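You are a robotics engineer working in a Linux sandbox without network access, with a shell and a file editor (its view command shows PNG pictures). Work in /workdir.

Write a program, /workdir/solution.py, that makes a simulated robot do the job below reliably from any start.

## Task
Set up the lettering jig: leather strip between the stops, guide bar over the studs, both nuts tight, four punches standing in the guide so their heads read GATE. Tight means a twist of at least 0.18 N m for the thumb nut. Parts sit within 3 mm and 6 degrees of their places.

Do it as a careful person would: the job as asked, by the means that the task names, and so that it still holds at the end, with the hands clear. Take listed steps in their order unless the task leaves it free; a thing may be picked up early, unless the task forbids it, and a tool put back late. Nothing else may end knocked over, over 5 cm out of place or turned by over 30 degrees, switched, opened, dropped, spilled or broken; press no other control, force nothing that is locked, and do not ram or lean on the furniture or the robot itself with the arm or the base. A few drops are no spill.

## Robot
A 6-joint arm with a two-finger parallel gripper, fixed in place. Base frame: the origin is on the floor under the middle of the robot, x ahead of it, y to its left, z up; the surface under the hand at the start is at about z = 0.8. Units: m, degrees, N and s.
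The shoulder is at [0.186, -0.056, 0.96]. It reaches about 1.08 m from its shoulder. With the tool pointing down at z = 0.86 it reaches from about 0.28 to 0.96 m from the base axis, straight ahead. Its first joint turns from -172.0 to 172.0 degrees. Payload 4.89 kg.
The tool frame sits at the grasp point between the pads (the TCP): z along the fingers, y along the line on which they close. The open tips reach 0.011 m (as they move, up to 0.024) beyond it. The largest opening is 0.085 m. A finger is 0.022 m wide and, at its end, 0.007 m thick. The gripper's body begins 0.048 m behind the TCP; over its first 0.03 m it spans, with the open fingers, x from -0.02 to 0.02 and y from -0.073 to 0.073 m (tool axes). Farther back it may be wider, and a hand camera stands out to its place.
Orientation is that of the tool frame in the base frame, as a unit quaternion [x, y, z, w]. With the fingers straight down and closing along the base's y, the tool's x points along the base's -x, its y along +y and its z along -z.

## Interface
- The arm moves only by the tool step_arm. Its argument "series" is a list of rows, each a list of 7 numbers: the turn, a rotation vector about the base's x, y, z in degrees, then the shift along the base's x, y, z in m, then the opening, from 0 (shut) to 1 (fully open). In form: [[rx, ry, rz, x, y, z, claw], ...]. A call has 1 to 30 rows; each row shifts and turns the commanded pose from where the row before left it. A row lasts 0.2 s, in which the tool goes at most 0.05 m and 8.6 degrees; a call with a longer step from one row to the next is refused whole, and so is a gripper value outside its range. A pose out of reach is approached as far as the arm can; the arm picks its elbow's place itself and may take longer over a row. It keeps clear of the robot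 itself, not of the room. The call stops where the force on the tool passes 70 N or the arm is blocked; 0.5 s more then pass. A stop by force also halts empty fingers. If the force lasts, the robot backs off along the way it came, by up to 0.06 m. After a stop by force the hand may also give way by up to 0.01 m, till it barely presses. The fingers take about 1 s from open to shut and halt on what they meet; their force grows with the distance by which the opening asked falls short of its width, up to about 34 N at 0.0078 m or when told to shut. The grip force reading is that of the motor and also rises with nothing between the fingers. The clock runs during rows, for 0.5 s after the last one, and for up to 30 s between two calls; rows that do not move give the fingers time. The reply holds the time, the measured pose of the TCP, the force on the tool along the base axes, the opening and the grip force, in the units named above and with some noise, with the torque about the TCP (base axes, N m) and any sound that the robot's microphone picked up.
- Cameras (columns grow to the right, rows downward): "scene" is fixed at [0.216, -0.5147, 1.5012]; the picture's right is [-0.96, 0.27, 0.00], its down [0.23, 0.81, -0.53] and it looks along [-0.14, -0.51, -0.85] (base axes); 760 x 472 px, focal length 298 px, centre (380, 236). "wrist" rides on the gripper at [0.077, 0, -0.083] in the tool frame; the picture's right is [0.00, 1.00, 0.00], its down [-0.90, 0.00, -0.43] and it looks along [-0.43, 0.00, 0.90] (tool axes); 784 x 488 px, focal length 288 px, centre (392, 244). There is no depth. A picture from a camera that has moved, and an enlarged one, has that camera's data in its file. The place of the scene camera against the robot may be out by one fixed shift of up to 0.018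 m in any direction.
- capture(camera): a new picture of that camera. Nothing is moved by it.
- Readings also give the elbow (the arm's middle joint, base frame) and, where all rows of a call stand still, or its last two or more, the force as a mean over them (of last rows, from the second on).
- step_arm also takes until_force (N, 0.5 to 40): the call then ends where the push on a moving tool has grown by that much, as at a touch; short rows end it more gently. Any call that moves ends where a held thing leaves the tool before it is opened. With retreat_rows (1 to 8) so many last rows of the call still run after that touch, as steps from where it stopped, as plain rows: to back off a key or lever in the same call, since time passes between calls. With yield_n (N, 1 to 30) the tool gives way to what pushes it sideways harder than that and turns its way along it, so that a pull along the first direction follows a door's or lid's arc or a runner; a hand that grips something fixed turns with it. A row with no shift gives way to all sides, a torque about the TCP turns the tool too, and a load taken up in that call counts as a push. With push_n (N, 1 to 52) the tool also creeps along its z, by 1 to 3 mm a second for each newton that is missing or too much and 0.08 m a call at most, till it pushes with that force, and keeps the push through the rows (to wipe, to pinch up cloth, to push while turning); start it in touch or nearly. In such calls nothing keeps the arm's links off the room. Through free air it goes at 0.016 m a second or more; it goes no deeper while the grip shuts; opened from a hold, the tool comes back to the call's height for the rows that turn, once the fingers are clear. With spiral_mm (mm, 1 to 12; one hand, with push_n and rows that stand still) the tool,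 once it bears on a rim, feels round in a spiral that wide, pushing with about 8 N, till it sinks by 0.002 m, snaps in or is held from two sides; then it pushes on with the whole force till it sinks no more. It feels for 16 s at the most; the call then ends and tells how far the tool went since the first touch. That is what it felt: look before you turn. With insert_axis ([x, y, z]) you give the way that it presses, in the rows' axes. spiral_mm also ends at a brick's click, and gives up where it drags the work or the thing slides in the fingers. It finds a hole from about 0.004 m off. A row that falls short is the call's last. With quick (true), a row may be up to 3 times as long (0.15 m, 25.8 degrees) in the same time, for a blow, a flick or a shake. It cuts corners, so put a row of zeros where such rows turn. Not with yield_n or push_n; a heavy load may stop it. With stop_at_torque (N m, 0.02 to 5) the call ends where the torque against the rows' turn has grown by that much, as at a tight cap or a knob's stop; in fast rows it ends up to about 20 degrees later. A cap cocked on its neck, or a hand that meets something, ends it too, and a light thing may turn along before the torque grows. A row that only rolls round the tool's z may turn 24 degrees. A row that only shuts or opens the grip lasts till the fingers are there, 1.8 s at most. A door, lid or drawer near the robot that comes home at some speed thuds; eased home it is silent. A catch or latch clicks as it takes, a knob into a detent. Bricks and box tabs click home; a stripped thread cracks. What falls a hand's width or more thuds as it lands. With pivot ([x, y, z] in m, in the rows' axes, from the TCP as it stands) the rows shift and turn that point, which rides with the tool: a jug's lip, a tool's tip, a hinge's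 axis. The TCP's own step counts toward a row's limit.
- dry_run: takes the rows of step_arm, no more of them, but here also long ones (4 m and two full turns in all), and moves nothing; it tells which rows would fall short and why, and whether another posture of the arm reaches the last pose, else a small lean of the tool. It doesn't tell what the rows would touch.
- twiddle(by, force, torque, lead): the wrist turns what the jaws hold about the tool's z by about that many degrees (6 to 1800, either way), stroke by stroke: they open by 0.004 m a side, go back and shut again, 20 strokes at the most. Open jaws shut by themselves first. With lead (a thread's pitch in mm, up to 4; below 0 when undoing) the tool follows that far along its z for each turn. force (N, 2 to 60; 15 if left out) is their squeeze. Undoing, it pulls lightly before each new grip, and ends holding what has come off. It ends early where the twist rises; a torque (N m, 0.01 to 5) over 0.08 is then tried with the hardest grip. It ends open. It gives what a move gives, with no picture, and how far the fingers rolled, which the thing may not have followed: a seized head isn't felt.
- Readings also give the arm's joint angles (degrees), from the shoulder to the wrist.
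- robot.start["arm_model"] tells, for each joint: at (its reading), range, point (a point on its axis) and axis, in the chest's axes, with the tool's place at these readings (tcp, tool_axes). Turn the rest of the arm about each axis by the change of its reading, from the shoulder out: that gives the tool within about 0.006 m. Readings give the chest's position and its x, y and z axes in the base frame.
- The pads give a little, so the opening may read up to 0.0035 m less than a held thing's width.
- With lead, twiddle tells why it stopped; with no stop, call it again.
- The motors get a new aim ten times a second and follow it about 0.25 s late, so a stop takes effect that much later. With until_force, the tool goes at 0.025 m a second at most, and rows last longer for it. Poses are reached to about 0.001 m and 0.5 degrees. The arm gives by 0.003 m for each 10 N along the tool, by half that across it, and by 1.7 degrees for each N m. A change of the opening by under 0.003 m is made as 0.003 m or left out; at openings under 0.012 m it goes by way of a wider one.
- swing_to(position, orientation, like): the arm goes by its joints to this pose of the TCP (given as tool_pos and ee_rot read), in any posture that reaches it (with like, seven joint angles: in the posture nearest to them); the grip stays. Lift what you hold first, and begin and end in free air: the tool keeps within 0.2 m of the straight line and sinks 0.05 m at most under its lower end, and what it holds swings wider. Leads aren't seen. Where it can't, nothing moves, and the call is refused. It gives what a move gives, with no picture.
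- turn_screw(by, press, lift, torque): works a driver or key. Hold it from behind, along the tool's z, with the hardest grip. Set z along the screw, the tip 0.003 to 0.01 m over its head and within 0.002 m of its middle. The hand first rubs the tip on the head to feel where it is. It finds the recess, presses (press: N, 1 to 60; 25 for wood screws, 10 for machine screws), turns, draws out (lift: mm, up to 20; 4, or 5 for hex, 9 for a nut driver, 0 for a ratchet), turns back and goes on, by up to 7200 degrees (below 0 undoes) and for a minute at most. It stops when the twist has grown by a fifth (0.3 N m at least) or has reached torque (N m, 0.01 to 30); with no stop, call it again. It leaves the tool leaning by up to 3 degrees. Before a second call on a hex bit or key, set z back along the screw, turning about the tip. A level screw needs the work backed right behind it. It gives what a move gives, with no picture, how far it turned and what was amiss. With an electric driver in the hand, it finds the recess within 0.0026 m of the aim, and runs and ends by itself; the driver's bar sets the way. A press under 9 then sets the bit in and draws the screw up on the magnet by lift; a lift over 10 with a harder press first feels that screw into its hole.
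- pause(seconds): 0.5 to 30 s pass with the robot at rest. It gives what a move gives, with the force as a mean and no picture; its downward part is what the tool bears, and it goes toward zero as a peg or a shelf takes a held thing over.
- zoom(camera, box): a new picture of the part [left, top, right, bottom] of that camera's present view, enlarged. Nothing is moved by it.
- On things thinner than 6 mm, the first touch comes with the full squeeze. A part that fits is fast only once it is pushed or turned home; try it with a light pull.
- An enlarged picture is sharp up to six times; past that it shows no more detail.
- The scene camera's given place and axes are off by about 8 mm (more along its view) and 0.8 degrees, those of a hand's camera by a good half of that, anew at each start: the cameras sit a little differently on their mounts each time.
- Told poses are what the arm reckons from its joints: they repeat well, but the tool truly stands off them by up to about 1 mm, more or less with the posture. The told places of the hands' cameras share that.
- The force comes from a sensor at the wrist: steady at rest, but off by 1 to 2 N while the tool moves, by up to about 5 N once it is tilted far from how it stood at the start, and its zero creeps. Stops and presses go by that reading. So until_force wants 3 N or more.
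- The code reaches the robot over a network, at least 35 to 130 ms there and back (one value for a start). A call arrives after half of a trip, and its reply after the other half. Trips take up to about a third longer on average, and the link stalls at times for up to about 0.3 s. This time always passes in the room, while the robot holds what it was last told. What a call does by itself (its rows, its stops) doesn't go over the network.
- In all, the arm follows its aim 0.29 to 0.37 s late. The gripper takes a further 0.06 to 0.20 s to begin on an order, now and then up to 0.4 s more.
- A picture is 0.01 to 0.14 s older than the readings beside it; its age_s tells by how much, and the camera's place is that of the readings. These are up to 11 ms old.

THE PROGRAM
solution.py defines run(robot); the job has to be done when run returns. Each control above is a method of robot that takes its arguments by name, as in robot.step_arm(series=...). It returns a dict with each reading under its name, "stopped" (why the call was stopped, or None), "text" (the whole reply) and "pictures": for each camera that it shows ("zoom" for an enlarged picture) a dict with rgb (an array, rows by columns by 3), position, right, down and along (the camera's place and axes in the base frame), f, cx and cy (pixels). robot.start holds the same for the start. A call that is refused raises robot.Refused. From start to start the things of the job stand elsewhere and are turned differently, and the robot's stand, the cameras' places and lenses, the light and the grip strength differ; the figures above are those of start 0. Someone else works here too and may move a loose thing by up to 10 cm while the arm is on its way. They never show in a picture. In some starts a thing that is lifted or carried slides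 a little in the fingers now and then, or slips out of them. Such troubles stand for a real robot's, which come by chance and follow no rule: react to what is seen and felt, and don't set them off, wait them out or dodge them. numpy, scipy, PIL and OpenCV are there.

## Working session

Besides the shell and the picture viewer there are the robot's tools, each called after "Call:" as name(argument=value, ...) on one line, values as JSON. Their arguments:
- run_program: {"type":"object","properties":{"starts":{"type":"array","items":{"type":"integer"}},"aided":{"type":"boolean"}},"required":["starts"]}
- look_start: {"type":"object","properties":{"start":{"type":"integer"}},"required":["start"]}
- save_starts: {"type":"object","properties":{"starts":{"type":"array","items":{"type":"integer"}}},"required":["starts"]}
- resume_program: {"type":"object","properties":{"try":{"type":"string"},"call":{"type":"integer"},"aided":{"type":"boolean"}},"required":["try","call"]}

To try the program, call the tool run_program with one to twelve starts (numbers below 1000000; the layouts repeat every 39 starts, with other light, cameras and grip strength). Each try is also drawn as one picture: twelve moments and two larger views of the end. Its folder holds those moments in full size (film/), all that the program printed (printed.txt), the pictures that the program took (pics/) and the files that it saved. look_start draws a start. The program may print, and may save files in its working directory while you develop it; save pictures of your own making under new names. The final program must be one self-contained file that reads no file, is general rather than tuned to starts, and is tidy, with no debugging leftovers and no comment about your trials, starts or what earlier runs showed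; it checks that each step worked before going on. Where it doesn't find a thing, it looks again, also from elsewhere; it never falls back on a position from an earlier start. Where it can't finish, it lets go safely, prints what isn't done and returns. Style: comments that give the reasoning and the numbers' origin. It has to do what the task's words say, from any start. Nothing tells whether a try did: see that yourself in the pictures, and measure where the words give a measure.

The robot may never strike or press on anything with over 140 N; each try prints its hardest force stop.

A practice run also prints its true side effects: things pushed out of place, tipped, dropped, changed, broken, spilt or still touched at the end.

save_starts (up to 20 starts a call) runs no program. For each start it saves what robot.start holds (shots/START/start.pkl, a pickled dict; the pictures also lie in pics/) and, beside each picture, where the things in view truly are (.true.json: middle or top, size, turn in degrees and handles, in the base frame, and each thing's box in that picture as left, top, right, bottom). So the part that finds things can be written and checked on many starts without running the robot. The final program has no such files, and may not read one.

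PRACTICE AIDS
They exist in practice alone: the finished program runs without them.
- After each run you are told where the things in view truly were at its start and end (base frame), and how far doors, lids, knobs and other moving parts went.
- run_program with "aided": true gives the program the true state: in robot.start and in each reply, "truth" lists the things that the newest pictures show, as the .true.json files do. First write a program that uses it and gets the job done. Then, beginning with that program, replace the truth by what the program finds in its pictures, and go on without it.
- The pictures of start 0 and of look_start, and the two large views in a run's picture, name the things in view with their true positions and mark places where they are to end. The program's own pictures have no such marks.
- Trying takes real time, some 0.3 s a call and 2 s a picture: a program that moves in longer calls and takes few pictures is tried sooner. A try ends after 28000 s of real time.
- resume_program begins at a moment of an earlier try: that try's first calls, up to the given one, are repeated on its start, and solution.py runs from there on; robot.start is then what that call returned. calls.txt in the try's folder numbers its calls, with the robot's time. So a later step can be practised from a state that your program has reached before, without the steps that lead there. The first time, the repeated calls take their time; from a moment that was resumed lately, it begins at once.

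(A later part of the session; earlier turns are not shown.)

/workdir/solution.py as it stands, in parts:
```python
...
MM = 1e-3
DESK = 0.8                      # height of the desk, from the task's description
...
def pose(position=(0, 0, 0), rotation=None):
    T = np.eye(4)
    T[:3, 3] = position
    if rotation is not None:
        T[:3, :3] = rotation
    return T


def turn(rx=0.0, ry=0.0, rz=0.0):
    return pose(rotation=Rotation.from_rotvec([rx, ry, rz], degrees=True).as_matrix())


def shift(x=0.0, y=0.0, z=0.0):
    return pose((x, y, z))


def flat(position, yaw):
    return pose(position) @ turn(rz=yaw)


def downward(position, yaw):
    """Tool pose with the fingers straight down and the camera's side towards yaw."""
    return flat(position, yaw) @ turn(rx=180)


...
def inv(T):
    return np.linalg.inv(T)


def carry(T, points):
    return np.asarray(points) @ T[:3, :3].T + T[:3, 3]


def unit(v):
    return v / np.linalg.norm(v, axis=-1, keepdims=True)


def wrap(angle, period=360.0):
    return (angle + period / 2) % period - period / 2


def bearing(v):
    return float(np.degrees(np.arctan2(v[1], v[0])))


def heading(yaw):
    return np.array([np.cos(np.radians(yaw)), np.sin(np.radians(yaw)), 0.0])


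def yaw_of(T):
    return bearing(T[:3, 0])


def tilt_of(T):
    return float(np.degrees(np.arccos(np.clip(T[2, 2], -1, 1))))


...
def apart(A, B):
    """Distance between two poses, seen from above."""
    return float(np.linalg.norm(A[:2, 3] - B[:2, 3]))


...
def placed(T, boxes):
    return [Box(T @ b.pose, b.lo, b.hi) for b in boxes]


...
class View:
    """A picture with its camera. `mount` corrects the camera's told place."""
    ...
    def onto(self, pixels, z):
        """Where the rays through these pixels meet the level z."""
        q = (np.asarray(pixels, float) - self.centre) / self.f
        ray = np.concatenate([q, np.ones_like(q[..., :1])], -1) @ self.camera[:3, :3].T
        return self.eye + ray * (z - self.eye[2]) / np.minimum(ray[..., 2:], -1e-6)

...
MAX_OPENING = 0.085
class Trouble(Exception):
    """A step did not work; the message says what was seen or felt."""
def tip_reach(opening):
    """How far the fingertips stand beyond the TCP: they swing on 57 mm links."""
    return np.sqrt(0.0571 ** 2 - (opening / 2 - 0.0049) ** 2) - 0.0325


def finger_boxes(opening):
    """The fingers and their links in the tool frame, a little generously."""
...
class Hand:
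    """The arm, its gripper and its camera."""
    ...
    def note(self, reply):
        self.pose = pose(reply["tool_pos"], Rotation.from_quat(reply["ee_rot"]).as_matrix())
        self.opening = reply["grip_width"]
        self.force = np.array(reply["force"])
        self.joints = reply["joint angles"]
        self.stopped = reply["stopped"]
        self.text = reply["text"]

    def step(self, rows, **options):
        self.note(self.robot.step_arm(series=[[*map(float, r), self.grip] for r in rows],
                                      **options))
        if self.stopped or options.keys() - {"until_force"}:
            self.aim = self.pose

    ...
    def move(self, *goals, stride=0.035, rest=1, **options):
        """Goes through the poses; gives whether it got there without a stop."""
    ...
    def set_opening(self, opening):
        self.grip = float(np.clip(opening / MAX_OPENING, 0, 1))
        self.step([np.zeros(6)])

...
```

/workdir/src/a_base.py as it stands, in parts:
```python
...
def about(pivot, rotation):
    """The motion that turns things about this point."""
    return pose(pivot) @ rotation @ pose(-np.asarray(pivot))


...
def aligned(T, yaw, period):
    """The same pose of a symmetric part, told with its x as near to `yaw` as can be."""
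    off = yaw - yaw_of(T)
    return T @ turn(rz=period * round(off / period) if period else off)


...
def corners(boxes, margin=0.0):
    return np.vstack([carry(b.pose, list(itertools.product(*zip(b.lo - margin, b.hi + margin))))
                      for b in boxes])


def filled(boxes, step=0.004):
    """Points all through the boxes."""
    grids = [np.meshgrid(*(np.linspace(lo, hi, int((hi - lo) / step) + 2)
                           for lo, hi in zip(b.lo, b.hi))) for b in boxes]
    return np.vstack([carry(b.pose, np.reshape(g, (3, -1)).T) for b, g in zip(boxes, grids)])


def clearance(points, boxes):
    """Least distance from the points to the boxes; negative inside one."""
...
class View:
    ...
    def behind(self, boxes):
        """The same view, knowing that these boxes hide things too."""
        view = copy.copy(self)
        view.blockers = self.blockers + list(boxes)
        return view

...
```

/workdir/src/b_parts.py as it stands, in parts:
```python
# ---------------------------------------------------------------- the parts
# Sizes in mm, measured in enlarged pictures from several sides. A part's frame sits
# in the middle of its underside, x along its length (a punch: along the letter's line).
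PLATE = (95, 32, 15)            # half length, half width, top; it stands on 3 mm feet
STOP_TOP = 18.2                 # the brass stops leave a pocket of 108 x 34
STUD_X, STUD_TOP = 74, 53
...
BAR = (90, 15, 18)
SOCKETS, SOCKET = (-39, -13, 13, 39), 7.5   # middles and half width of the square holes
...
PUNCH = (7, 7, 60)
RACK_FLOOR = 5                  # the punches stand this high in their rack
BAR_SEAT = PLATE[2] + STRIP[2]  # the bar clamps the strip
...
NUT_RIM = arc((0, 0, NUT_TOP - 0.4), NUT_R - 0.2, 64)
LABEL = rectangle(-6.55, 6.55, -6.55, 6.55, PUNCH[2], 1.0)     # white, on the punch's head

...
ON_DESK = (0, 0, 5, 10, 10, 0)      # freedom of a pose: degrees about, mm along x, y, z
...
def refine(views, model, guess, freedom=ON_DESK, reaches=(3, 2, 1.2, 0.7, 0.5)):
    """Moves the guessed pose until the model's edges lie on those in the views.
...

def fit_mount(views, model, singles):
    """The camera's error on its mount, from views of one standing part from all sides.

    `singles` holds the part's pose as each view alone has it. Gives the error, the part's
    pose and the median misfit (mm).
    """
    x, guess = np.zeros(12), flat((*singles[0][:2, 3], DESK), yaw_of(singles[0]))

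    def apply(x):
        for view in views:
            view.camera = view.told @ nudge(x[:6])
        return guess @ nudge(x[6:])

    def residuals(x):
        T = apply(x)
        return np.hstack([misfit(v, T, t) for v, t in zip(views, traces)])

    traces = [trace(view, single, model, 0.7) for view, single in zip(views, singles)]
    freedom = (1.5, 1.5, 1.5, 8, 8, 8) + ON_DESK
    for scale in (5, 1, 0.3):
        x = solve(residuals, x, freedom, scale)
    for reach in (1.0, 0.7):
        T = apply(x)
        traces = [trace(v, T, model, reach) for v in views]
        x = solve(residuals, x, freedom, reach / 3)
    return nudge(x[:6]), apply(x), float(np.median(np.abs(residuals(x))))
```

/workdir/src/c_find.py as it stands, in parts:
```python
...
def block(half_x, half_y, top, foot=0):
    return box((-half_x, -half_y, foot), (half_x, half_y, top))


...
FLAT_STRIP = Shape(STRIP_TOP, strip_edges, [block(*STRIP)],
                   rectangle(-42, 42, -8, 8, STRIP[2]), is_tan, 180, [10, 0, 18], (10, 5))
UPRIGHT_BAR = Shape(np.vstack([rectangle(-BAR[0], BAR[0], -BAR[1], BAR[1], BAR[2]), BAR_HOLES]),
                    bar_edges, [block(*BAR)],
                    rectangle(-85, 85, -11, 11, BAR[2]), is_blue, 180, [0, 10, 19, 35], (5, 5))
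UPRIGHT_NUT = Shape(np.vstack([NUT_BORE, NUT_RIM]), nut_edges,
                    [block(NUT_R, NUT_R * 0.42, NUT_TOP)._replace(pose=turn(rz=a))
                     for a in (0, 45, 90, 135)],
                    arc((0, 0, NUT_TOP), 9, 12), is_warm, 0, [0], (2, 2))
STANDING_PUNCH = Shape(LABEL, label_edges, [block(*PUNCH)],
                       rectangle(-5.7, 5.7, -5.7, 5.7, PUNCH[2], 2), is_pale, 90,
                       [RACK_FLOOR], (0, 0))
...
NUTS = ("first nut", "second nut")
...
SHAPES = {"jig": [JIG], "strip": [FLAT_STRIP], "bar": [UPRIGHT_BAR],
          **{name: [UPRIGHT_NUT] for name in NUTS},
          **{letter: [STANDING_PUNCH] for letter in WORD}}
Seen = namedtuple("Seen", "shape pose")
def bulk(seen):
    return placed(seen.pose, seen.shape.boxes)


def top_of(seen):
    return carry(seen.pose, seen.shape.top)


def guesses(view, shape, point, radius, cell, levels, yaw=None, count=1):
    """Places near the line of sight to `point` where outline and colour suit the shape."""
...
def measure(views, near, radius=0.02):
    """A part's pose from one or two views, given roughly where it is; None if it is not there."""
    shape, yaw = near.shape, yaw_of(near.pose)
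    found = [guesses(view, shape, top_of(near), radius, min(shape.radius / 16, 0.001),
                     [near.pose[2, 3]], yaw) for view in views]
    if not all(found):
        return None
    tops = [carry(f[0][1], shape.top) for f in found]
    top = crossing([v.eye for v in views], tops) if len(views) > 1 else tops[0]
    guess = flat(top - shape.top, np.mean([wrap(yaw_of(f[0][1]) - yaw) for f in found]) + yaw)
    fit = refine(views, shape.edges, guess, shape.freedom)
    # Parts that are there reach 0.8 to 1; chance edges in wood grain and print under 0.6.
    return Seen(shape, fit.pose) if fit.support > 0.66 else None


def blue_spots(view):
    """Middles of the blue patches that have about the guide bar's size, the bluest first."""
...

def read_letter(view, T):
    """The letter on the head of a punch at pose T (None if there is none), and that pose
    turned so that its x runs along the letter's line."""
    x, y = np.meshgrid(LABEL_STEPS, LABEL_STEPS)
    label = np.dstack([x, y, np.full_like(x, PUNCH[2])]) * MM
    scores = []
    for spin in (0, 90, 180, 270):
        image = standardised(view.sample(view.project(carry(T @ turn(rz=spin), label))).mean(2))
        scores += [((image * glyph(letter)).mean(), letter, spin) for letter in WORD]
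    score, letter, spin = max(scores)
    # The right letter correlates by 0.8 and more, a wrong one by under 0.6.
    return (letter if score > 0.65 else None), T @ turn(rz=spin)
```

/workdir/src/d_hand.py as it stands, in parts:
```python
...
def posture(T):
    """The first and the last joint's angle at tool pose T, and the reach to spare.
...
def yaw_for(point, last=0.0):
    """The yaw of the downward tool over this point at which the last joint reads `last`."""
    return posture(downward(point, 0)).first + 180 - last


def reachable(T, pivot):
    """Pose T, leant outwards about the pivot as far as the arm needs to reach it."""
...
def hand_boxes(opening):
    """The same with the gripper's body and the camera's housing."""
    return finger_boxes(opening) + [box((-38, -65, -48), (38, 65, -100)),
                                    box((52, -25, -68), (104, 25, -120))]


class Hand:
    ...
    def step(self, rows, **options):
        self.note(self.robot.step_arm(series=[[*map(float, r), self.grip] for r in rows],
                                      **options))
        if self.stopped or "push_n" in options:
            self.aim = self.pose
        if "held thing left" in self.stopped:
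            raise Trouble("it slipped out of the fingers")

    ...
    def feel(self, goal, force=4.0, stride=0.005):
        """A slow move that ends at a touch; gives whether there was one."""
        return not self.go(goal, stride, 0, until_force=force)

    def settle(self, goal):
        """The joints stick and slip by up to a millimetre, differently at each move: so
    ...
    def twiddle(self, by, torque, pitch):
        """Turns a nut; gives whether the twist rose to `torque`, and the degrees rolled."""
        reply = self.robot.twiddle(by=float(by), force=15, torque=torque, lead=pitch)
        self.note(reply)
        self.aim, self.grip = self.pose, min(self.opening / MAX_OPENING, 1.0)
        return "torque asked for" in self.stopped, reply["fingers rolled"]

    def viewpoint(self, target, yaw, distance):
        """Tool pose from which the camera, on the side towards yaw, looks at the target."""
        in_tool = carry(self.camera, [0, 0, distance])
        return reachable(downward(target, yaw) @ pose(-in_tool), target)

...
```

```bash
cd /workdir && sed -i 's/rectangle(-6.55, 6.55, -6.55, 6.55, PUNCH\[2\], 1.0)     #/rectangle(-6.4, 6.4, -6.4, 6.4, PUNCH[2], 1.0)     #/' src/b_parts.py && python3 - <<'E'
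c=open('/workdir/src/c_find.py').read()
c=c.replace('''    fit = refine(views, shape.edges, guess, shape.freedom)
''','''    freedom = shape.freedom
    if len(views) == 1:         # only a long part's size tells its distance
        freedom = ON_DESK if shape.radius < 0.04 else (*freedom[:5], 5)
    fit = refine(views, shape.edges, guess, freedom)
''')
open('/workdir/src/c_find.py','w').write(c)
E
cat > src/e_bench.py <<'E'


# ---------------------------------------------------------------- finding things on the desk

class Bench:
    """What is known of the things on the desk, and the looking that keeps it true."""

    def __init__(self, robot):
        self.hand = Hand(robot)
        self.where = {}         # name: Seen
        self.rack = []          # boxes
        self.load = None        # the name of the part in the fingers ...
        self.held = None        # ... and its pose in the tool frame

    # -- room to move in

    def carried(self, tool):
        return Seen(self.where[self.load].shape, tool @ self.held)

    def obstacles(self, *but):
        return self.rack + [b for name, seen in self.where.items()
                            if name not in but and name != self.load for b in bulk(seen)]

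    def raised(self, T):
        """Tool pose T, lifted until hand and load clear all parts by 12 mm."""
        level = max([DESK + (RACK_FLOOR + PUNCH[2]) * MM]
                    + [corners([b])[:, 2].max() for b in self.obstacles()]) + 0.012
        for _ in range(3):
            boxes = placed(T, hand_boxes(self.hand.opening))
            if self.load:
                boxes += bulk(self.carried(T))
            T = shift(z=max(level - corners(boxes)[:, 2].min(), 0)) @ T
            T = reachable(T, carry(T, [0, 0, 0.04]))
        return T

    def rise(self):
        hand = self.hand
        goal = self.raised(hand.aim)
        if goal[2, 3] - hand.aim[2, 3] > 0.002:
            if abs(tilt_of(goal) - tilt_of(hand.aim)) > 0.5:    # out of its seat before it leans
                hand.move(shift(z=min(0.02, goal[2, 3] - hand.aim[2, 3])) @ hand.aim)
            hand.move(goal)

    def travel(self, goal):
        """Goes to the goal or, if that lies low, to the clear level over it."""
        self.rise()
        self.hand.move(self.raised(goal))

    # -- looking

    def look(self, points, *subjects):
        """A picture of the points; all known things but its subjects may be in the way."""
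        blockers = self.obstacles(*subjects)
        if self.load and self.load not in subjects:
            blockers += bulk(self.carried(self.hand.pose))
        return self.hand.look(points).behind(blockers)

    def free_view(self):
        if not self.load:
            self.rise()
            self.hand.set_opening(MAX_OPENING)

    def outlooks(self, centre):
        """Goes to one place after another from which to see the desk around `centre`."""
        self.free_view()
        outward = unit((centre - SHOULDER) * [1, 1, 0])
        left = np.cross([0, 0, 1], outward)
        for out, side in ((0.05, 0), (-0.1, 0.17), (-0.1, -0.17), (0.1, 0.15), (0.1, -0.15)):
            target = np.array([*(centre + out * outward + side * left)[:2], DESK])
            target += outward * max(0.58 - np.linalg.norm((target - SHOULDER)[:2]), 0)
            self.travel(self.hand.viewpoint(target, yaw_for(target), 0.44))
            yield self.hand.look(), target

    def others(self, name):
        """The places of the parts that look like this one."""
        return [seen for other, seen in self.where.items()
                if other != name and SHAPES[other][0] is SHAPES[name][0]]

    def named(self, name, view, seen):
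        """The part, if it is the one asked for: a punch goes by its letter."""
        if seen is None or seen.shape is not STANDING_PUNCH:
            return seen
        letter, T = read_letter(view, seen.pose)
        return Seen(seen.shape, T) if letter == name else None

    def spot(self, name, view, centre, radius=0.35):
        """Looks for a part in a wide view, and makes sure in enlarged ones."""
        found = []
        for shape in SHAPES[name]:
            cell = 0.002 if shape.radius > 0.04 else 0.0012
            found += [(score, Seen(shape, T)) for score, T in
                      guesses(view, shape, centre, radius, cell, shape.levels, count=30)]
        found = [seen for score, seen in sorted(found, key=lambda guess: -guess[0])
                 if score > 0.52 and 0.3 < apart(seen.pose, pose(SHOULDER)) < 1.05
                 and all(apart(seen.pose, other.pose) > 0.014 for other in self.others(name))]
        for guess in found[:5]:
            close = self.look(corners(bulk(guess), 0.015), name)
            seen = self.named(name, close, measure([close], guess, 0.008))
            if seen:
                self.remember(name, seen)
                return True
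        return False

    def remember(self, name, seen):
        old = self.where.get(name)
        if old and old.shape is seen.shape and seen.shape.period == 180:
            seen = Seen(seen.shape, aligned(seen.pose, yaw_of(old.pose), 180))
        self.where[name] = seen

    def search(self, name):
        last = self.where.get(name) or self.where.get("jig") or self.where["bar"]
        centre = last.pose[:3, 3]
        for view, target in self.outlooks(centre):
            if self.spot(name, view, (centre + target) / 2):
                return
        raise Trouble(f"the {name} is nowhere to be seen")

    def inspect(self, name):
        """Measures a part from two sides; gives whether it was about where last seen."""
        near, hand = self.where[name], self.hand
        self.free_view()
        target = top_of(near)
        yaw = yaw_for(target)
        if near.shape.radius > 0.04:        # a long part shows best between the fingers
            yaw = yaw_of(aligned(near.pose, yaw, 180))
        swings = sorted((-30, 30), key=lambda s: abs(wrap(yaw + s - yaw_of(hand.aim))))
        views = []
        for swing in swings:
            self.travel(hand.viewpoint(target, yaw + swing, 0.16 + 0.6 * near.shape.radius))
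            views.append(self.look(corners(bulk(near), 0.018), name))
        seen = self.named(name, views[-1], measure(views, near))
        if seen:
            self.remember(name, seen)
        return bool(seen)

    def locate(self, name):
        """A fresh measure of a part, wherever it now is."""
        if name in self.where and self.inspect(name):
            return self.where[name]
        for _ in range(2):
            self.search(name)
            if self.inspect(name):
                return self.where[name]
        raise Trouble(f"the {name} could not be measured")

    # -- getting to know the desk

    def find_bar(self, pictures):
        """The bar's blue shows from afar. Failing that, the reach is swept from above."""
        spots = [p for name in ("wrist", "scene") for p in blue_spots(View(pictures[name]))]
        first = bearing(self.hand.pose[:3, 3])
        sweep = [heading(np.clip(first + a, -150, 150)) * 0.6 + [0, 0, DESK]
                 for a in (0, 35, -35, 70, -70, 105, -105, 140, -140)]
        for centre in spots[:3] + sweep:
            view, _ = next(self.outlooks(centre))
            if any(self.spot("bar", view, p, 0.03) for p in blue_spots(view)):
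                return view
        raise Trouble("the guide bar is nowhere to be seen")

    def calibrate(self):
        """The camera sits up to some 8 mm off its told place. Views of the bar from all
        round agree only with the true one."""
        hand = self.hand
        for _ in range(3):
            views, singles = [], []
            for last, distance, side in ((0, 0.30, 0.09), (120, 0.22, 0), (-40, 0.22, -0.06),
                                         (-120, 0.22, 0)):
                bar = self.where["bar"]
                target = top_of(bar)
                self.travel(hand.viewpoint(target, yaw_for(target, last), distance) @ shift(y=side))
                views.append(self.look(corners(bulk(bar), 0.025), "bar"))
                singles.append(measure(views[-1:], bar, 0.025))
                if singles[-1] is None:
                    self.search("bar")
                    break
            else:
                mount, T, error = fit_mount(views, bar_edges, [s.pose for s in singles])
                if error < 0.22:            # mm; a bar that stood still gives about 0.1
                    hand.mount = mount
                    self.remember("bar", Seen(UPRIGHT_BAR, T))
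                    return
        raise Trouble("the hand's camera could not be calibrated")

    def survey(self):
        """Notes where all parts are, so that the hand can keep clear of them."""
        centre = self.where["bar"].pose[:3, 3]
        for view, target in itertools.islice(self.outlooks(centre), 3):
            for name in SHAPES:
                if name not in self.where and name not in WORD:
                    self.spot(name, view, target)
            self.spot_punches(view, target)
            if len(self.where) == len(SHAPES):
                break

    def spot_punches(self, view, centre):
        found = guesses(view, STANDING_PUNCH, centre, 0.35, 0.0012, STANDING_PUNCH.levels, count=30)
        for score, T in found[:6]:
            known = [self.where[letter].pose for letter in WORD if letter in self.where]
            if score < 0.52 or len(known) == len(WORD) or any(apart(T, K) < 0.014 for K in known):
                continue
            guess = Seen(STANDING_PUNCH, T)
            close = self.hand.look(corners(bulk(guess), 0.015))
            seen = measure([close], guess, 0.008)
            letter, T = read_letter(close, seen.pose) if seen else (None, None)
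            if letter:
                self.where[letter] = Seen(STANDING_PUNCH, T)
        # The rack, 84 x 84 x 20, is four such blocks, each round a punch.
        self.rack = [block(18, 18, 15)._replace(pose=self.where[letter].pose)
                     for letter in WORD if letter in self.where]
E
cat > src/f_job.py <<'E'


# ---------------------------------------------------------------- handling parts

# How a part is taken: its width, the fingertips' height over its underside, how far from
# its middle they may sit (all mm), and its edges as they show in the fingers.
Grip = namedtuple("Grip", "width tips offsets edges")
GRIPS = {
    FLAT_STRIP: Grip(31, 0.8, (0, 10, -10, 20, -20), strip_edges),
    UPRIGHT_BAR: Grip(30, 4, (0, 12, -12, 25, -25, 40, -40), bar_edges),
    UPRIGHT_NUT: Grip(27.5, 4.5, (0,), nut_edges),
    STANDING_PUNCH: Grip(14, 32, (0,), punch_edges),
}


def tool_on(T, grip, along=0.0, lean=0.0):
    """The tool's pose on a part at pose T, leant about the line on which the pads close."""
    above = 0.3 * grip.tips * MM
    return (T @ shift(along * MM, 0, grip.tips * MM + above) @ turn(ry=lean) @ turn(rx=180)
            @ shift(z=above - tip_reach(grip.width * MM)))


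def levelled(T):
    """A tilt that is within the error of measuring is none."""
    return flat(T[:3, 3], yaw_of(T)) if tilt_of(T) < 2.5 else T


class Handler(Bench):
    """Takes parts up and puts them in their seats."""

    def choose_grasp(self, name, seat=None):
        """The tool pose and opening with the most room for the fingers, the least lean and
        an easy wrist. A `seat` is a pose that the part must reach in the same grip."""
        shape, T = self.where[name]
        grip, obstacles, T = GRIPS[shape], self.obstacles(name), levelled(T)
        near = [b for b in obstacles if apart(b.pose, T) < 0.25]
        # Only a punch stands so far out that the tool has to lean to reach it.
        leans = (0, 5, -5, 10, -10, 15, -15, 20, -20, 25, -25) if shape is STANDING_PUNCH else (0,)
        choices = []
        for slack in (12, 7):
            opening = (grip.width + slack) * MM
            fingers = filled(finger_boxes(opening))
            for spin, along, lean in itertools.product(
                    range(0, 360, 180 if shape.period else 15), grip.offsets, leans):
                tool = tool_on(T @ turn(rz=spin), grip, along, lean)
                needed = [tool, shift(z=0.02) @ tool]
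                if seat is not None:
                    needed.append(shift(z=0.03) @ seat @ inv(T) @ tool)
                postures = [posture(P) for P in needed]
                wrist = max(abs(p.last) for p in postures)
                if wrist > 165 or min(p.spare for p in postures) < SPARE_REACH:
                    continue
                room = min(clearance(carry(tool, fingers), near) / MM, 3)
                cost = (-4 * room + 0.3 * (12 - slack) + 0.1 * abs(along) + 0.2 * abs(lean)
                        + 0.02 * wrist + 0.1 * max(wrist - 90, 0))
                choices.append((cost, tool, opening))
        if not choices:
            raise Trouble(f"the {name} is out of reach")
        return min(choices, key=lambda choice: choice[0])[1:]

    def take(self, name, tool, opening):
        hand, seen = self.hand, self.where[name]
        self.travel(tool)
        hand.set_opening(opening)
        touched = hand.feel(shift(z=0.006) @ tool)
        if not touched:
            hand.settle(shift(z=0.006) @ tool)
            touched = hand.feel(tool, stride=0.002)
        if touched and hand.pose[2, 3] > tool[2, 3] + 0.002:
            raise Trouble("the fingers met something on the way down")
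        hand.set_opening(0)
        if abs(hand.opening / MM - GRIPS[seen.shape].width) > 3.5:
            raise Trouble(f"the fingers closed to {hand.opening / MM:.0f} mm")
        # The pads draw the part to their middle and turn it square to them.
        held = inv(hand.pose) @ levelled(seen.pose)
        if seen.shape.period:
            held = held @ turn(rz=wrap(yaw_of(held), 180))
        held[1, 3] = 0
        self.load, self.held = name, held

    def pick(self, name, seat=None):
        self.locate(name)
        self.take(name, *self.choose_grasp(name, seat))

    def let_go(self):
        hand = self.hand
        if self.load:
            self.where[self.load] = self.carried(hand.pose)
        if hand.grip == 0:
            hand.set_opening(hand.opening + 0.010)
        self.load = None
        self.rise()

    def check_load(self, view):
        """Measures the load again, as it may have slid. The pads leave it free only to
        shift along them and to turn about the line between them."""
        hand = self.hand
        seen = self.carried(hand.pose)
        grip = GRIPS[seen.shape]
        if hand.opening < (grip.width - 6) * MM:
            raise Trouble("it slipped out of the fingers")
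        view = view.behind(self.obstacles(*SHAPES))
        freedom = (0.5, 3, 0.5, 3, 0.5, 1.5)
        best = refine([view], grip.edges, seen.pose, freedom)
        if best.support < 0.75:
            pads = carry(hand.pose, [0, 0, tip_reach(hand.opening) - 0.008])
            for swing, x, z in itertools.product((0, -6, 6, -14, 14), (0, -5, 5), (0, 4, 9)):
                slid = about(pads, turn(*(swing * hand.pose[:3, 1]))) @ seen.pose
                slid = pose(hand.pose[:3, :3] @ [x * MM, 0, z * MM]) @ slid
                fit = refine([view], grip.edges, slid, freedom)
                if fit.support > best.support + 0.03:
                    best = fit
        if best.support > 0.55:
            self.held = inv(hand.pose) @ best.pose

    def sight(self, base):
        """With the load in hand, a fresh measure of the part that it goes onto."""
        hand = self.hand
        for _ in range(3):
            near = self.where[base]
            target = top_of(near)
            over = aligned(near.pose, yaw_for(target), 180)
            # From beside it, on the robot's side, so that the load does not hide it.
            side = np.sign((SHOULDER - target) @ over[:3, 1])
            beside = carry(over, [-0.03, 0.065 * side, 0.06])
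            self.travel(downward(beside, yaw_of(over)))
            load = bulk(self.carried(hand.pose))
            view = self.hand.look(corners(bulk(near) + load, 0.012))
            self.check_load(view)
            view = view.behind(self.obstacles(base) + bulk(self.carried(hand.pose)))
            seen = measure([view], near)
            if seen:
                T = flat((*seen.pose[:2, 3], near.pose[2, 3]), yaw_of(seen.pose))
                self.remember(base, Seen(near.shape, refine([view], near.shape.edges, T).pose))
                return
            self.search(base)
        raise Trouble(f"the {base} could not be measured")

    def tool_for(self, seat):
        """The tool pose that has the load in this seat."""
        shape = self.where[self.load].shape
        if shape is not STANDING_PUNCH:
            turned = yaw_for(seat[:3, 3]) + yaw_of(turn(rx=180) @ self.held)
            seat = aligned(seat, turned, shape.period)
        return seat @ inv(self.held)

    def gap(self, seat):
        return (self.hand.pose @ self.held)[2, 3] - seat[2, 3]

    def insert(self, base, place, entry):
        """Lowers the load to `place` in the base's frame; the last `entry` of the way is
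        guided by stops, studs or a socket."""
        hand = self.hand
        for _ in range(3):
            self.sight(base)
            seat = self.where[base].pose @ place
            hover = shift(z=entry + 0.005)
            self.travel(self.tool_for(seat))
            if hand.feel(hover @ self.tool_for(seat)):
                continue
            hand.move(hand.aim)
            # Load and base in one close picture: the camera's errors cancel.
            view = hand.look(corners(bulk(self.carried(hand.pose)), 0.025))
            self.check_load(view)
            view = view.behind(self.obstacles(base) + bulk(self.carried(hand.pose)))
            shape, T = self.where[base]
            fit = refine([view], shape.edges, T, (0, 0, 0.2, 0.5, 0.5, 0), (1.2, 0.7, 0.5))
            if fit.support > 0.6:
                self.where[base] = Seen(shape, fit.pose)
                seat = fit.pose @ place
            goal = self.tool_for(seat)
            hand.move(shift(z=entry + 0.003) @ goal)
            hand.settle(hand.aim)
            if self.lower(goal, seat, entry):
                return
        raise Trouble("it does not go into its place")

    def lower(self, goal, seat, entry):
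        hand = self.hand
        hand.feel(shift(z=-0.003) @ goal, 5, 0.002)
        if entry > 0.008 and self.gap(seat) > entry - 0.002:
            hand.step([np.zeros(6)] * 5, push_n=8, spiral_mm=2.5, insert_axis=[0, 0, -1])
        for _ in range(3):
            # A stop takes the sideways load off, so a part that jams goes on afterwards.
            gap = self.gap(seat)
            if gap < 0.002 or gap > entry - 0.002:
                break
            hand.feel(shift(z=-gap - 0.003) @ hand.aim, 8, 0.002)
        return self.gap(seat) < 0.0025


# ---------------------------------------------------------------- the job

NUT_SEAT = BAR_SEAT + BAR[2]    # mm over the desk; the thread takes some 6.5 mm above that
THREAD_START = NUT_SEAT + 6.5
PITCH = 1.0                     # mm, an M6 thread
TIGHT = 0.27                    # N m: half as much again as asked, as the reading wavers by 0.05


def offset(T, place, period):
    """How far pose T is from its place: mm sideways, mm up, degrees turned and tilted."""
    off = inv(place) @ T
    return (np.hypot(*off[:2, 3]) / MM, off[2, 3] / MM,
            abs(wrap(yaw_of(off), period)) if period else 0.0, tilt_of(off))


class Job(Handler):

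    def __init__(self, robot):
        super().__init__(robot)
        self.reading = None     # the way in which the word runs, as a yaw

    def attempt(self, step, *arguments, tries=6):
        """Repeats a step, each time from a fresh look, until it ends without trouble."""
        for left in reversed(range(tries)):
            try:
                return step(*arguments)
            except Trouble as trouble:
                print(f"{step.__name__} {' '.join(map(str, arguments))}: {trouble}")
                self.recover()
                if not left:
                    raise

    def recover(self):
        hand = self.hand
        if self.load and hand.opening > 0.008:
            self.put_back()
        elif self.load:         # it fell somewhere under the hand
            seen = self.carried(hand.pose)
            self.where[self.load] = Seen(seen.shape, flat((*seen.pose[:2, 3], DESK), 0))
            self.load = None
        self.let_go()

    def put_back(self):
        goal = self.tool_for(self.where[self.load].pose)
        self.travel(goal)
        self.hand.feel(shift(z=-0.003) @ goal, 5, 0.003)

    def on_jig(self, x, z):
        return self.where["jig"].pose @ shift(x * MM, 0, z * MM)

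    def lay_strip(self):
        self.pick("strip")
        self.insert("jig", shift(z=PLATE[2] * MM), (STOP_TOP - PLATE[2]) * MM)
        self.let_go()
        aside, up, turned, tilted = offset(self.locate("strip").pose, self.on_jig(0, PLATE[2]), 180)
        # On a stop it would lie 1.6 mm higher, and tilt by 1.7 degrees or more.
        if aside > 2.5 or up > 1.2 or turned > 2.5 or tilted > 3:
            raise Trouble("it does not lie flat between the stops")

    def lay_bar(self):
        self.pick("bar")
        self.insert("jig", shift(z=BAR_SEAT * MM), (STUD_TOP - BAR_SEAT) * MM)
        self.let_go()
        aside, up, turned, tilted = offset(self.locate("bar").pose, self.on_jig(0, BAR_SEAT), 180)
        if aside > 2.5 or up > 1.5 or turned > 2 or tilted > 3:
            raise Trouble("it does not lie on the strip")

    def nut_height(self, name):
        """Mm between the nut and its seat on the bar."""
        T = self.locate(name).pose
        aside, up, _, _ = offset(T, self.on_jig(self.stud(name), NUT_SEAT), 0)
        if aside > 3:
            raise Trouble("it is not on its stud")
        return up

    def stud(self, name):
        return (-STUD_X, STUD_X)[NUTS.index(name)]

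    def start_nut(self, name):
        self.pick(name)
        self.insert("jig", shift(self.stud(name) * MM, 0, THREAD_START * MM),
                    (STUD_TOP - THREAD_START) * MM)
        self.let_go()
        if self.nut_height(name) > THREAD_START - NUT_SEAT + 2.5:
            raise Trouble("it sits on top of its stud")

    def turn_nut(self, name, degrees, torque):
        """Turns a nut on its stud; gives whether the twist rose to `torque`."""
        hand, grip = self.hand, GRIPS[UPRIGHT_NUT]
        middle = self.where[name].pose[:3, 3]
        # Strokes of 150 degrees from here keep the camera on the robot's side.
        tool = tool_on(flat(middle, yaw_for(middle, -75 * np.sign(degrees))), grip)
        if apart(hand.pose, tool) > 0.003 or hand.pose[2, 3] > tool[2, 3] + 0.005:
            self.travel(tool)
            hand.set_opening((grip.width + 12) * MM)
            if hand.feel(tool) and hand.pose[2, 3] > tool[2, 3] + 0.002:
                raise Trouble("the fingers met something on the way down")
        hand.move(tool)
        hand.settle(tool)
        tight, rolled = hand.twiddle(degrees, torque, PITCH * np.sign(degrees))
        sunk = shift(z=-rolled / 360 * PITCH * MM * (not tight))
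        self.where[name] = Seen(UPRIGHT_NUT, sunk @ self.where[name].pose)
        return tight, rolled

    def run_down(self, name):
        """Brings a nut to just over the bar. The studs stand beyond the strip's ends, so one
        nut screwed home alone would rock the bar up at the other end."""
        for _ in range(6):
            height = self.nut_height(name)
            if height < 0.7:
                return
            left = (height - 0.3) / PITCH * 360 * 0.9
            while left > 60:
                tight, rolled = self.turn_nut(name, min(left, 900), TIGHT)
                left -= max(rolled, 60)
                if tight:
                    break
        raise Trouble("it does not run down its stud")

    def tighten(self, name):
        for _ in range(4):
            tight, rolled = self.turn_nut(name, 600, TIGHT)
            if tight:
                return rolled
        raise Trouble("it does not come tight")

    def socket(self, letter):
        """A punch's place in the frame of the bar."""
        bar = self.where["bar"].pose
        return inv(bar) @ aligned(bar, self.reading, 180) @ shift(SOCKETS[WORD.index(letter)] * MM)

    def stand_punch(self, letter):
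        place = self.socket(letter)
        self.pick(letter, self.where["bar"].pose @ place)
        self.insert("bar", place, BAR[2] * MM)
        self.let_go()
        aside, up, turned, _ = offset(self.locate(letter).pose, self.where["bar"].pose @ place, 360)
        if aside > 2.5 or up > 2 or turned > 6:
            raise Trouble("it does not stand in its socket")

    def do(self):
        self.find_bar(self.hand.robot.start["pictures"])
        self.calibrate()
        self.survey()
        self.attempt(self.lay_strip)
        self.attempt(self.lay_bar)
        for name in NUTS:
            self.attempt(self.start_nut, name)
            self.attempt(self.run_down, name)
        for name in NUTS[::-1] * 2:
            self.attempt(self.tighten, name)
        self.locate("bar")
        self.reading = yaw_of(aligned(self.where["bar"].pose, yaw_of(self.where["G"].pose), 180))
        for letter in WORD:
            self.attempt(self.stand_punch, letter)
        self.rise()


def run(robot):
    job = Job(robot)
    try:
        job.do()
    except (Trouble, robot.Refused) as trouble:
        print("not done:", trouble)
E
cat > src/z_dev.py <<'E'

# ================= DEV =================
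import pickle as _pk, traceback as _tb, functools as _ft
np.set_printoptions(suppress=True, linewidth=220, precision=2)
_LOG=[]; _F=open('dev.txt','w'); _H=[None]
def _d(*a): print(('%6.1f'%_H[0].reply['clock']) if _H[0] else '',*a,file=_F,flush=True)
def ps(T): return f"[{T[0,3]*1e3:.1f} {T[1,3]*1e3:.1f} {T[2,3]*1e3:.1f} y{yaw_of(T):.1f} t{tilt_of(T):.1f}]"
def pv(T): return str(np.r_[Rotation.from_matrix(T[:3,:3]).as_rotvec(degrees=True),T[:3,3]*1e3].round(1))
def _wrap(owner,name,after=None,before=None):
    f=owner[name] if isinstance(owner,dict) else getattr(owner,name)
    @_ft.wraps(f)
    def g(*a,**k):
        if before: before(*a,**k)
        r=f(*a,**k)
        if after: after(r,*a,**k)
        return r
    if isinstance(owner,dict): owner[name]=g
    else: setattr(owner,name,g)
def _sn(s): return [k for k,v in globals().items() if v is s][0]
def _looked(v,self,*a,**k):
    pic=dict(position=v.told[:3,3],right=v.told[:3,0],down=v.told[:3,1],along=v.told[:3,2],f=v.f,cx=v.centre[0]+.5,cy=v.centre[1]+.5,rgb=cv2.imencode('.png',v.rgb.astype(np.uint8))[1])
    _LOG.append(dict(tag=_tb.extract_stack()[-4].name,pic=pic,pose=self.pose,opening=self.opening,mount=self.mount,blockers=[tuple(b) for b in v.blockers],fits=[],truth=getattr(self,'truth',None)))
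    v.idx=len(_LOG)-1
_wrap(Hand,'look',_looked)
def _noted(_,self,r):
    self.reply=r; _H[0]=self
    if 'truth' in r: self.truth=r['truth']
    if self.stopped: _d('   stop:',self.stopped[:90],ps(self.pose),r['force'],'w%.1f'%(self.opening*1e3))
_wrap(Hand,'note',_noted)
_last=[None]
def _refined(f,views,model,guess,*a,**k):
    _last[0]=f
    for v in views:
        if hasattr(v,'idx'): _LOG[v.idx]['fits'].append((model.__name__,guess,f.pose,f.support,[tuple(b) for b in v.blockers]))
    if _tb.extract_stack()[-3].name in('insert','sight'): _d('  refit',[v.idx for v in views],model.__name__,pv(inv(guess)@f.pose),'s%.2f'%f.support,f.seen)
_wrap(globals(),'refine',_refined)
def _m0(*a,**k): _last[0]=None
def _measured(r,views,near,*a,**k):
    f=_last[0]; _d('  meas',[v.idx for v in views],_sn(near.shape),'OK' if r else 'NO',*(() if f is None else (ps(f.pose),'s%.2f'%f.support,f.seen,'d%.1f'%(apart(f.pose,near.pose)*1e3))))
_wrap(globals(),'measure',_measured,_m0)
_wrap(globals(),'fit_mount',lambda r,*a:_d('mount',pv(r[0]),'%.3f'%r[2]))
_wrap(globals(),'read_letter',lambda r,*a:_d('   letter',r[0],'%.0f'%yaw_of(r[1])))
_wrap(globals(),'offset',lambda r,*a:_d('  offset',np.array(r)))
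_wrap(Handler,'check_load',lambda r,s,v:_d('  held',v.idx,pv(turn(rx=180)@s.held),[round(f[3],2) for f in _LOG[v.idx]['fits']][:1],max([round(f[3],2) for f in _LOG[v.idx]['fits']],default=0)))
_wrap(Handler,'take',lambda r,s,n,t,o:_d('  took',n,pv(turn(rx=180)@s.held),'w%.1f'%(s.hand.opening*1e3),np.array(posture(t))*[1,1,1e3],'o%.0f'%(o*1e3)))
_wrap(Handler,'lower',lambda r,s,g,seat,e:_d('  lowered',r,'gap %.1f'%(s.gap(seat)*1e3),pv(inv(g)@s.hand.pose)),lambda s,g,seat,e:_d('  hover',pv(inv(g)@s.hand.pose)))
_wrap(Hand,'twiddle',lambda r,s,*a:_d('  twiddle',np.array(a),r,s.reply['strokes'],ps(s.pose),s.reply['joint angles'][-1]))
def _stepped(r,s,rows,**o):
    if 'push_n' in o: _d('   push:',s.reply['text'].replace('\n',' ')[-260:])
_wrap(Hand,'step',_stepped)
_wrap(Job,'attempt',None,lambda s,f,*a,**k:_d('==',f.__name__,*a))
_wrap(Job,'recover',None,lambda s:_d('!! recover',_tb.format_exc(0).strip()[-100:]))
_wrap(Bench,'search',None,lambda s,n:_d(' search',n))
_run=run
def run(robot):
    try: _run(robot)
    except Exception: _d(_tb.format_exc()); print(_tb.format_exc()[-700:])
    finally: _pk.dump((_LOG,robot.start.get('truth')),open('log.pkl','wb'))
E
cat > build.sh <<'E'
#!/bin/sh
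cd /workdir; if [ "$1" = final ]; then cat src/[a-y]_*.py > solution.py; else cat src/[a-z]_*.py "$@" > solution.py; fi; python3 -m py_compile solution.py && wc -l solution.py
E
chmod +x build.sh; ./build.sh
```

```text
1496 solution.py
```

Call:
run_program(starts=[48])

```text
start 48: the program ran to its end; ended at 277 s after 171 calls; force stops 0; side effects: fob blank on the floor; picture: runs/010_start48/film.png
truly, at the start (base frame, m): lettering jig middle [0.504, -0.575, 0.826], turned 167.0 degrees; leather strip middle [0.382, -0.439, 0.812], turned -125.0 degrees; guide bar middle [0.571, -0.454, 0.809], turned -51.0 degrees; letter punch middle [0.672, -0.623, 0.835], turned 164.0 degrees; letter punch middle [0.685, -0.577, 0.835], turned 164.0 degrees; letter punch middle [0.718, -0.636, 0.835], turned 164.0 degrees; letter punch middle [0.731, -0.59, 0.835], turned 164.0 degrees; thumb nut middle [0.352, -0.594, 0.808], turned 86.0 degrees; thumb nut middle [0.292, -0.445, 0.808], turned -44.0 degrees; wooden rest middle [0.382, -0.439, 0.805], turned -125.0 degrees; badge blank middle [0.171, -0.637, 0.803], turned 167.0 degrees; badge blank middle [0.103, -0.622, 0.803], turned 167.0 degrees; badge blank middle [0.24, -0.653, 0.803], turned 167.0 degrees
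truly, at the end (base frame, m): lettering jig middle [0.504, -0.575, 0.826], turned 167.0 degrees; guide bar middle [0.571, -0.454, 0.809], turned -51.0 degrees; letter punch middle [0.67, -0.622, 0.835], turned 163.0 degrees; letter punch middle [0.684, -0.576, 0.835], turned 163.0 degrees; letter punch middle [0.716, -0.636, 0.835], turned 163.0 degrees; letter punch middle [0.73, -0.59, 0.835], turned 163.0 degrees; thumb nut middle [0.352, -0.594, 0.808], turned 86.0 degrees; thumb nut middle [0.292, -0.445, 0.808], turned -44.0 degrees; laminating pouch middle [0.821, -0.623, 0.8], turned 167.0 degrees; punch rack middle [0.7, -0.606, 0.81], turned 163.0 degrees; laminating pouch middle [0.924, -0.647, 0.8], turned 167.0 degrees; laminating pouch middle [1.026, -0.67, 0.8], turned 167.0 degrees; pencil stand middle [0.549, -0.827, 0.825], turned 167.0 degrees; laminator middle [0.782, -0.973, 0.835], turned 167.0 degrees
truly, parts that move: laminator power switch slides from 0 (shut) to 14 (open) mm: 0 at the start, 0 to 0 on the way, 0 at the end
lay_strip : it slipped out of the fingers
lay_strip : it slipped out of the fingers
lay_strip : the strip could not be measured
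lay_strip : the fingers met something on the way down
lay_strip : the fingers met something on the way down
lay_strip : the strip could not be measured
not done: the strip could not be measured
```

```bash
cd /workdir; cut -c1-200 runs/010_start48/dev.txt | head -120
```

```text
   3.0   meas [1] UPRIGHT_BAR OK [574.2 -454.9 793.9 y128.5 t0.2] s0.91 314 d2.6
   6.4   meas [2] UPRIGHT_BAR OK [574.4 -455.0 793.4 y128.6 t1.1] s0.97 380 d0.2
  10.7   meas [3] UPRIGHT_BAR OK [567.5 -458.1 793.3 y128.6 t1.1] s0.95 364 d7.5
  16.0   meas [4] UPRIGHT_BAR OK [574.8 -451.1 792.4 y128.3 t0.5] s0.91 364 d3.8
  19.4   meas [5] UPRIGHT_BAR OK [568.3 -449.8 793.4 y128.4 t0.3] s0.97 364 d7.7
  19.4 mount [ 0.1  0.5 -0.  -5.5  0.2 -7.3] 0.122
  23.9   meas [7] JIG OK [503.7 -575.7 798.7 y167.2 t0.0] s0.76 316 d4.7
  23.9   meas [8] FLAT_STRIP OK [380.6 -439.6 806.9 y55.1 t2.0] s0.93 224 d1.7
  23.9   meas [9] UPRIGHT_NUT OK [351.6 -594.2 800.0 y0.0 t0.0] s0.94 106 d1.3
  23.9   meas [10] UPRIGHT_NUT OK [290.9 -445.3 800.0 y0.0 t0.0] s0.84 106 d1.0
  23.9   meas [11] STANDING_PUNCH OK [671.6 -622.2 805.0 y74.1 t0.0] s1.00 48 d0.7
  23.9    letter G 164
  23.9   meas [12] STANDING_PUNCH OK [717.6 -635.5 805.0 y74.1 t0.0] s1.00 48 d0.6
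  23.9    letter T 164
  23.9   meas [13] STANDING_PUNCH OK [685.0 -576.1 805.0 y73.6 t0.0] s1.00 48 d0.5
  23.9    letter A 164
  23.9   meas [14] STANDING_PUNCH NO [422.5 -548.2 805.0 y77.5 t0.0] s0.50 48 d2.5
  34.5   meas [16] STANDING_PUNCH NO [719.0 -587.9 805.0 y78.2 t0.0] s0.59 46 d1.6
  34.5   meas [17] STANDING_PUNCH OK [731.3 -588.8 805.0 y73.7 t0.0] s1.00 48 d0.9
  34.5    letter E 164
  34.5 == lay_strip
  41.6   meas [18, 19] FLAT_STRIP OK [381.8 -438.5 809.7 y55.1 t0.3] s0.72 444 d1.6
  61.0   took strip [ -0.2  -0.3  -0.    0.5  -0.  -24.8] w30.8 [-67.99  56.91 374.22] o43
  62.1    stop: stopped in row 3: the held thing left the tool; the commanded pose is now the measured one [381.9 -438.5 902.2 y55.2 t179.7] [-0.1, 0.3, -0.3] w0.0
  62.1 !! recover <run_path>.Trouble: it slipped out of the fingers
  71.8   meas [20, 21] FLAT_STRIP NO [371.9 -426.6 817.8 y-4.9 t1.6] s0.08 443 d15.4
  71.8  search strip
  75.5   meas [23] FLAT_STRIP OK [407.6 -465.9 804.7 y89.4 t5.3] s0.83 224 d1.1
  85.5   meas [24, 25] FLAT_STRIP OK [407.0 -465.3 806.2 y89.8 t6.8] s0.80 445 d0.9
  97.2   took strip [  0.3  -0.2   0.    0.6  -0.  -24.9] w30.8 [-65.79  24.29 304.48] o43
 102.0   held 26 [  0.2  -1.8   0.1  -0.5   0.1 -24. ] [np.float64(0.86)] 0.86
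 102.0   meas [26] JIG NO [503.2 -576.1 798.7 y167.3 t0.0] s0.60 247 d0.6
 102.0  search jig
 109.0   meas [29] JIG OK [504.4 -575.8 798.5 y167.2 t0.0] s0.81 174 d3.5
 113.2    stop: stopped in row 6: the held thing left the tool; the commanded pose is now the measured one [529.6 -430.6 991.1 y151.9 t179.6] [0.0, -0.2, 0.1] w0.0
 113.2 !! recover <run_path>.Trouble: it slipped out of the fingers
 121.0   meas [30, 31] FLAT_STRIP NO [522.1 -439.9 812.0 y-9.1 t4.8] s0.06 318 d11.9
 121.0  search strip
 124.3   meas [33] FLAT_STRIP NO [416.1 -798.0 800.4 y79.3 t4.0] s0.32 115 d8.1
 124.3   meas [34] FLAT_STRIP NO [830.9 -567.6 803.5 y166.2 t1.9] s0.37 225 d2.7
 124.3   meas [35] FLAT_STRIP NO [808.1 -667.3 803.4 y166.4 t1.9] s0.44 206 d4.5
 131.5   meas [37] FLAT_STRIP NO [866.5 -338.8 819.1 y73.4 t3.3] s0.61 224 d1.1
 131.5   meas [38] FLAT_STRIP NO [673.1 -296.9 802.1 y142.8 t1.1] s0.53 225 d0.9
 131.5   meas [39] FLAT_STRIP NO [831.3 -564.2 803.4 y166.4 t2.5] s0.51 225 d2.0
 138.7   meas [41] FLAT_STRIP NO [263.3 -756.3 800.4 y77.6 t2.9] s0.36 120 d1.7
 138.7   meas [42] FLAT_STRIP NO [406.2 -774.5 819.3 y78.0 t11.2] s0.58 225 d2.7
 146.0   meas [44] FLAT_STRIP NO [965.2 -414.2 811.5 y78.9 t2.3] s0.58 177 d0.3
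 146.0   meas [45] FLAT_STRIP NO [832.7 -566.2 804.2 y166.4 t3.0] s0.51 224 d2.1
 146.0   meas [46] FLAT_STRIP NO [922.5 -586.1 804.8 y166.5 t2.6] s0.47 224 d6.6
 146.0   meas [47] FLAT_STRIP NO [761.2 -386.9 800.3 y152.8 t2.4] s0.42 178 d3.8
 146.0   meas [48] FLAT_STRIP NO [812.7 -670.5 799.8 y166.5 t1.1] s0.42 183 d2.4
 154.1   meas [50] FLAT_STRIP OK [825.3 -567.9 808.7 y167.1 t1.9] s0.73 225 d7.8
 165.1   meas [51, 52] FLAT_STRIP NO [838.1 -573.3 798.2 y-13.2 t2.6] s0.43 447 d13.9
 165.1  search strip
 168.2   meas [54] FLAT_STRIP NO [836.3 -572.5 799.5 y167.0 t11.4] s0.62 224 d3.7
 168.2   meas [55] FLAT_STRIP NO [812.9 -672.4 800.3 y166.5 t1.6] s0.40 224 d4.2
 168.2   meas [56] FLAT_STRIP NO [718.4 -577.3 822.7 y165.0 t17.0] s0.66 179 d1.1
 175.5   meas [58] FLAT_STRIP NO [840.5 -392.4 800.5 y137.8 t0.2] s0.54 224 d2.5
 182.7   meas [60] FLAT_STRIP NO [829.7 -569.7 807.6 y167.2 t2.0] s0.60 173 d5.1
 182.7   meas [61] FLAT_STRIP NO [419.2 -785.4 818.7 y77.1 t3.4] s0.46 225 d1.7
 182.7   meas [62] FLAT_STRIP NO [520.5 -871.1 818.5 y85.8 t4.7] s0.49 67 d2.2
 190.4   meas [64] FLAT_STRIP NO [837.1 -571.0 800.9 y166.2 t4.4] s0.51 223 d3.5
 190.4   meas [65] FLAT_STRIP NO [814.4 -675.0 797.4 y166.9 t0.7] s0.41 224 d2.2
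 190.4   meas [66] FLAT_STRIP OK [674.6 -620.7 798.5 y73.9 t0.7] s0.75 111 d1.9
 201.2   meas [67, 68] FLAT_STRIP NO [674.3 -609.6 788.4 y74.1 t8.1] s0.66 225 d11.1
 201.2 !! recover <run_path>.Trouble: the strip could not be measured
 205.5   meas [69, 70] FLAT_STRIP OK [674.7 -610.3 786.1 y73.8 t7.3] s0.69 205 d10.4
 213.1    stop: stopped in row 15: the force on the tool changed by as much as was asked; the commanded po [671.7 -610.8 835.9 y73.9 t172.5] [0.3, -0.4, 0.9] w38.4
 213.1 !! recover <run_path>.Trouble: the fingers met something on the way down
 221.1   meas [71, 72] FLAT_STRIP OK [675.3 -611.2 782.3 y73.9 t9.3] s0.72 284 d1.1
 229.0    stop: stopped in row 16: the force on the tool changed by as much as was asked; the commanded po [671.5 -609.4 829.6 y73.6 t170.8] [0.6, -0.4, 0.3] w38.8
 229.0 !! recover <run_path>.Trouble: the fingers met something on the way down
 237.2   meas [73, 74] FLAT_STRIP NO [673.9 -610.3 781.5 y73.5 t2.3] s0.55 230 d1.7
 237.2  search strip
 239.9   meas [76] FLAT_STRIP OK [831.6 -570.2 807.8 y167.1 t2.5] s0.69 225 d4.6
 250.0   meas [77, 78] FLAT_STRIP NO [836.9 -573.2 798.9 y-13.0 t1.6] s0.46 447 d6.1
 250.0  search strip
 253.1   meas [80] FLAT_STRIP NO [836.5 -572.7 799.4 y167.0 t11.3] s0.62 224 d3.8
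 253.1   meas [81] FLAT_STRIP NO [813.4 -673.5 799.4 y166.7 t1.0] s0.40 224 d1.8
 253.1   meas [82] FLAT_STRIP NO [672.2 -601.6 818.3 y73.8 t2.3] s0.58 198 d2.3
 260.1   meas [84] FLAT_STRIP NO [843.0 -392.7 800.8 y137.3 t0.9] s0.52 224 d1.0
 267.0   meas [86] FLAT_STRIP OK [828.7 -569.4 808.9 y167.2 t2.3] s0.66 176 d4.4
 277.2   meas [87, 88] FLAT_STRIP NO [837.1 -573.1 798.2 y-12.9 t2.8] s0.45 448 d9.1
 277.2 !! recover <run_path>.Trouble: the strip could not be measured
```

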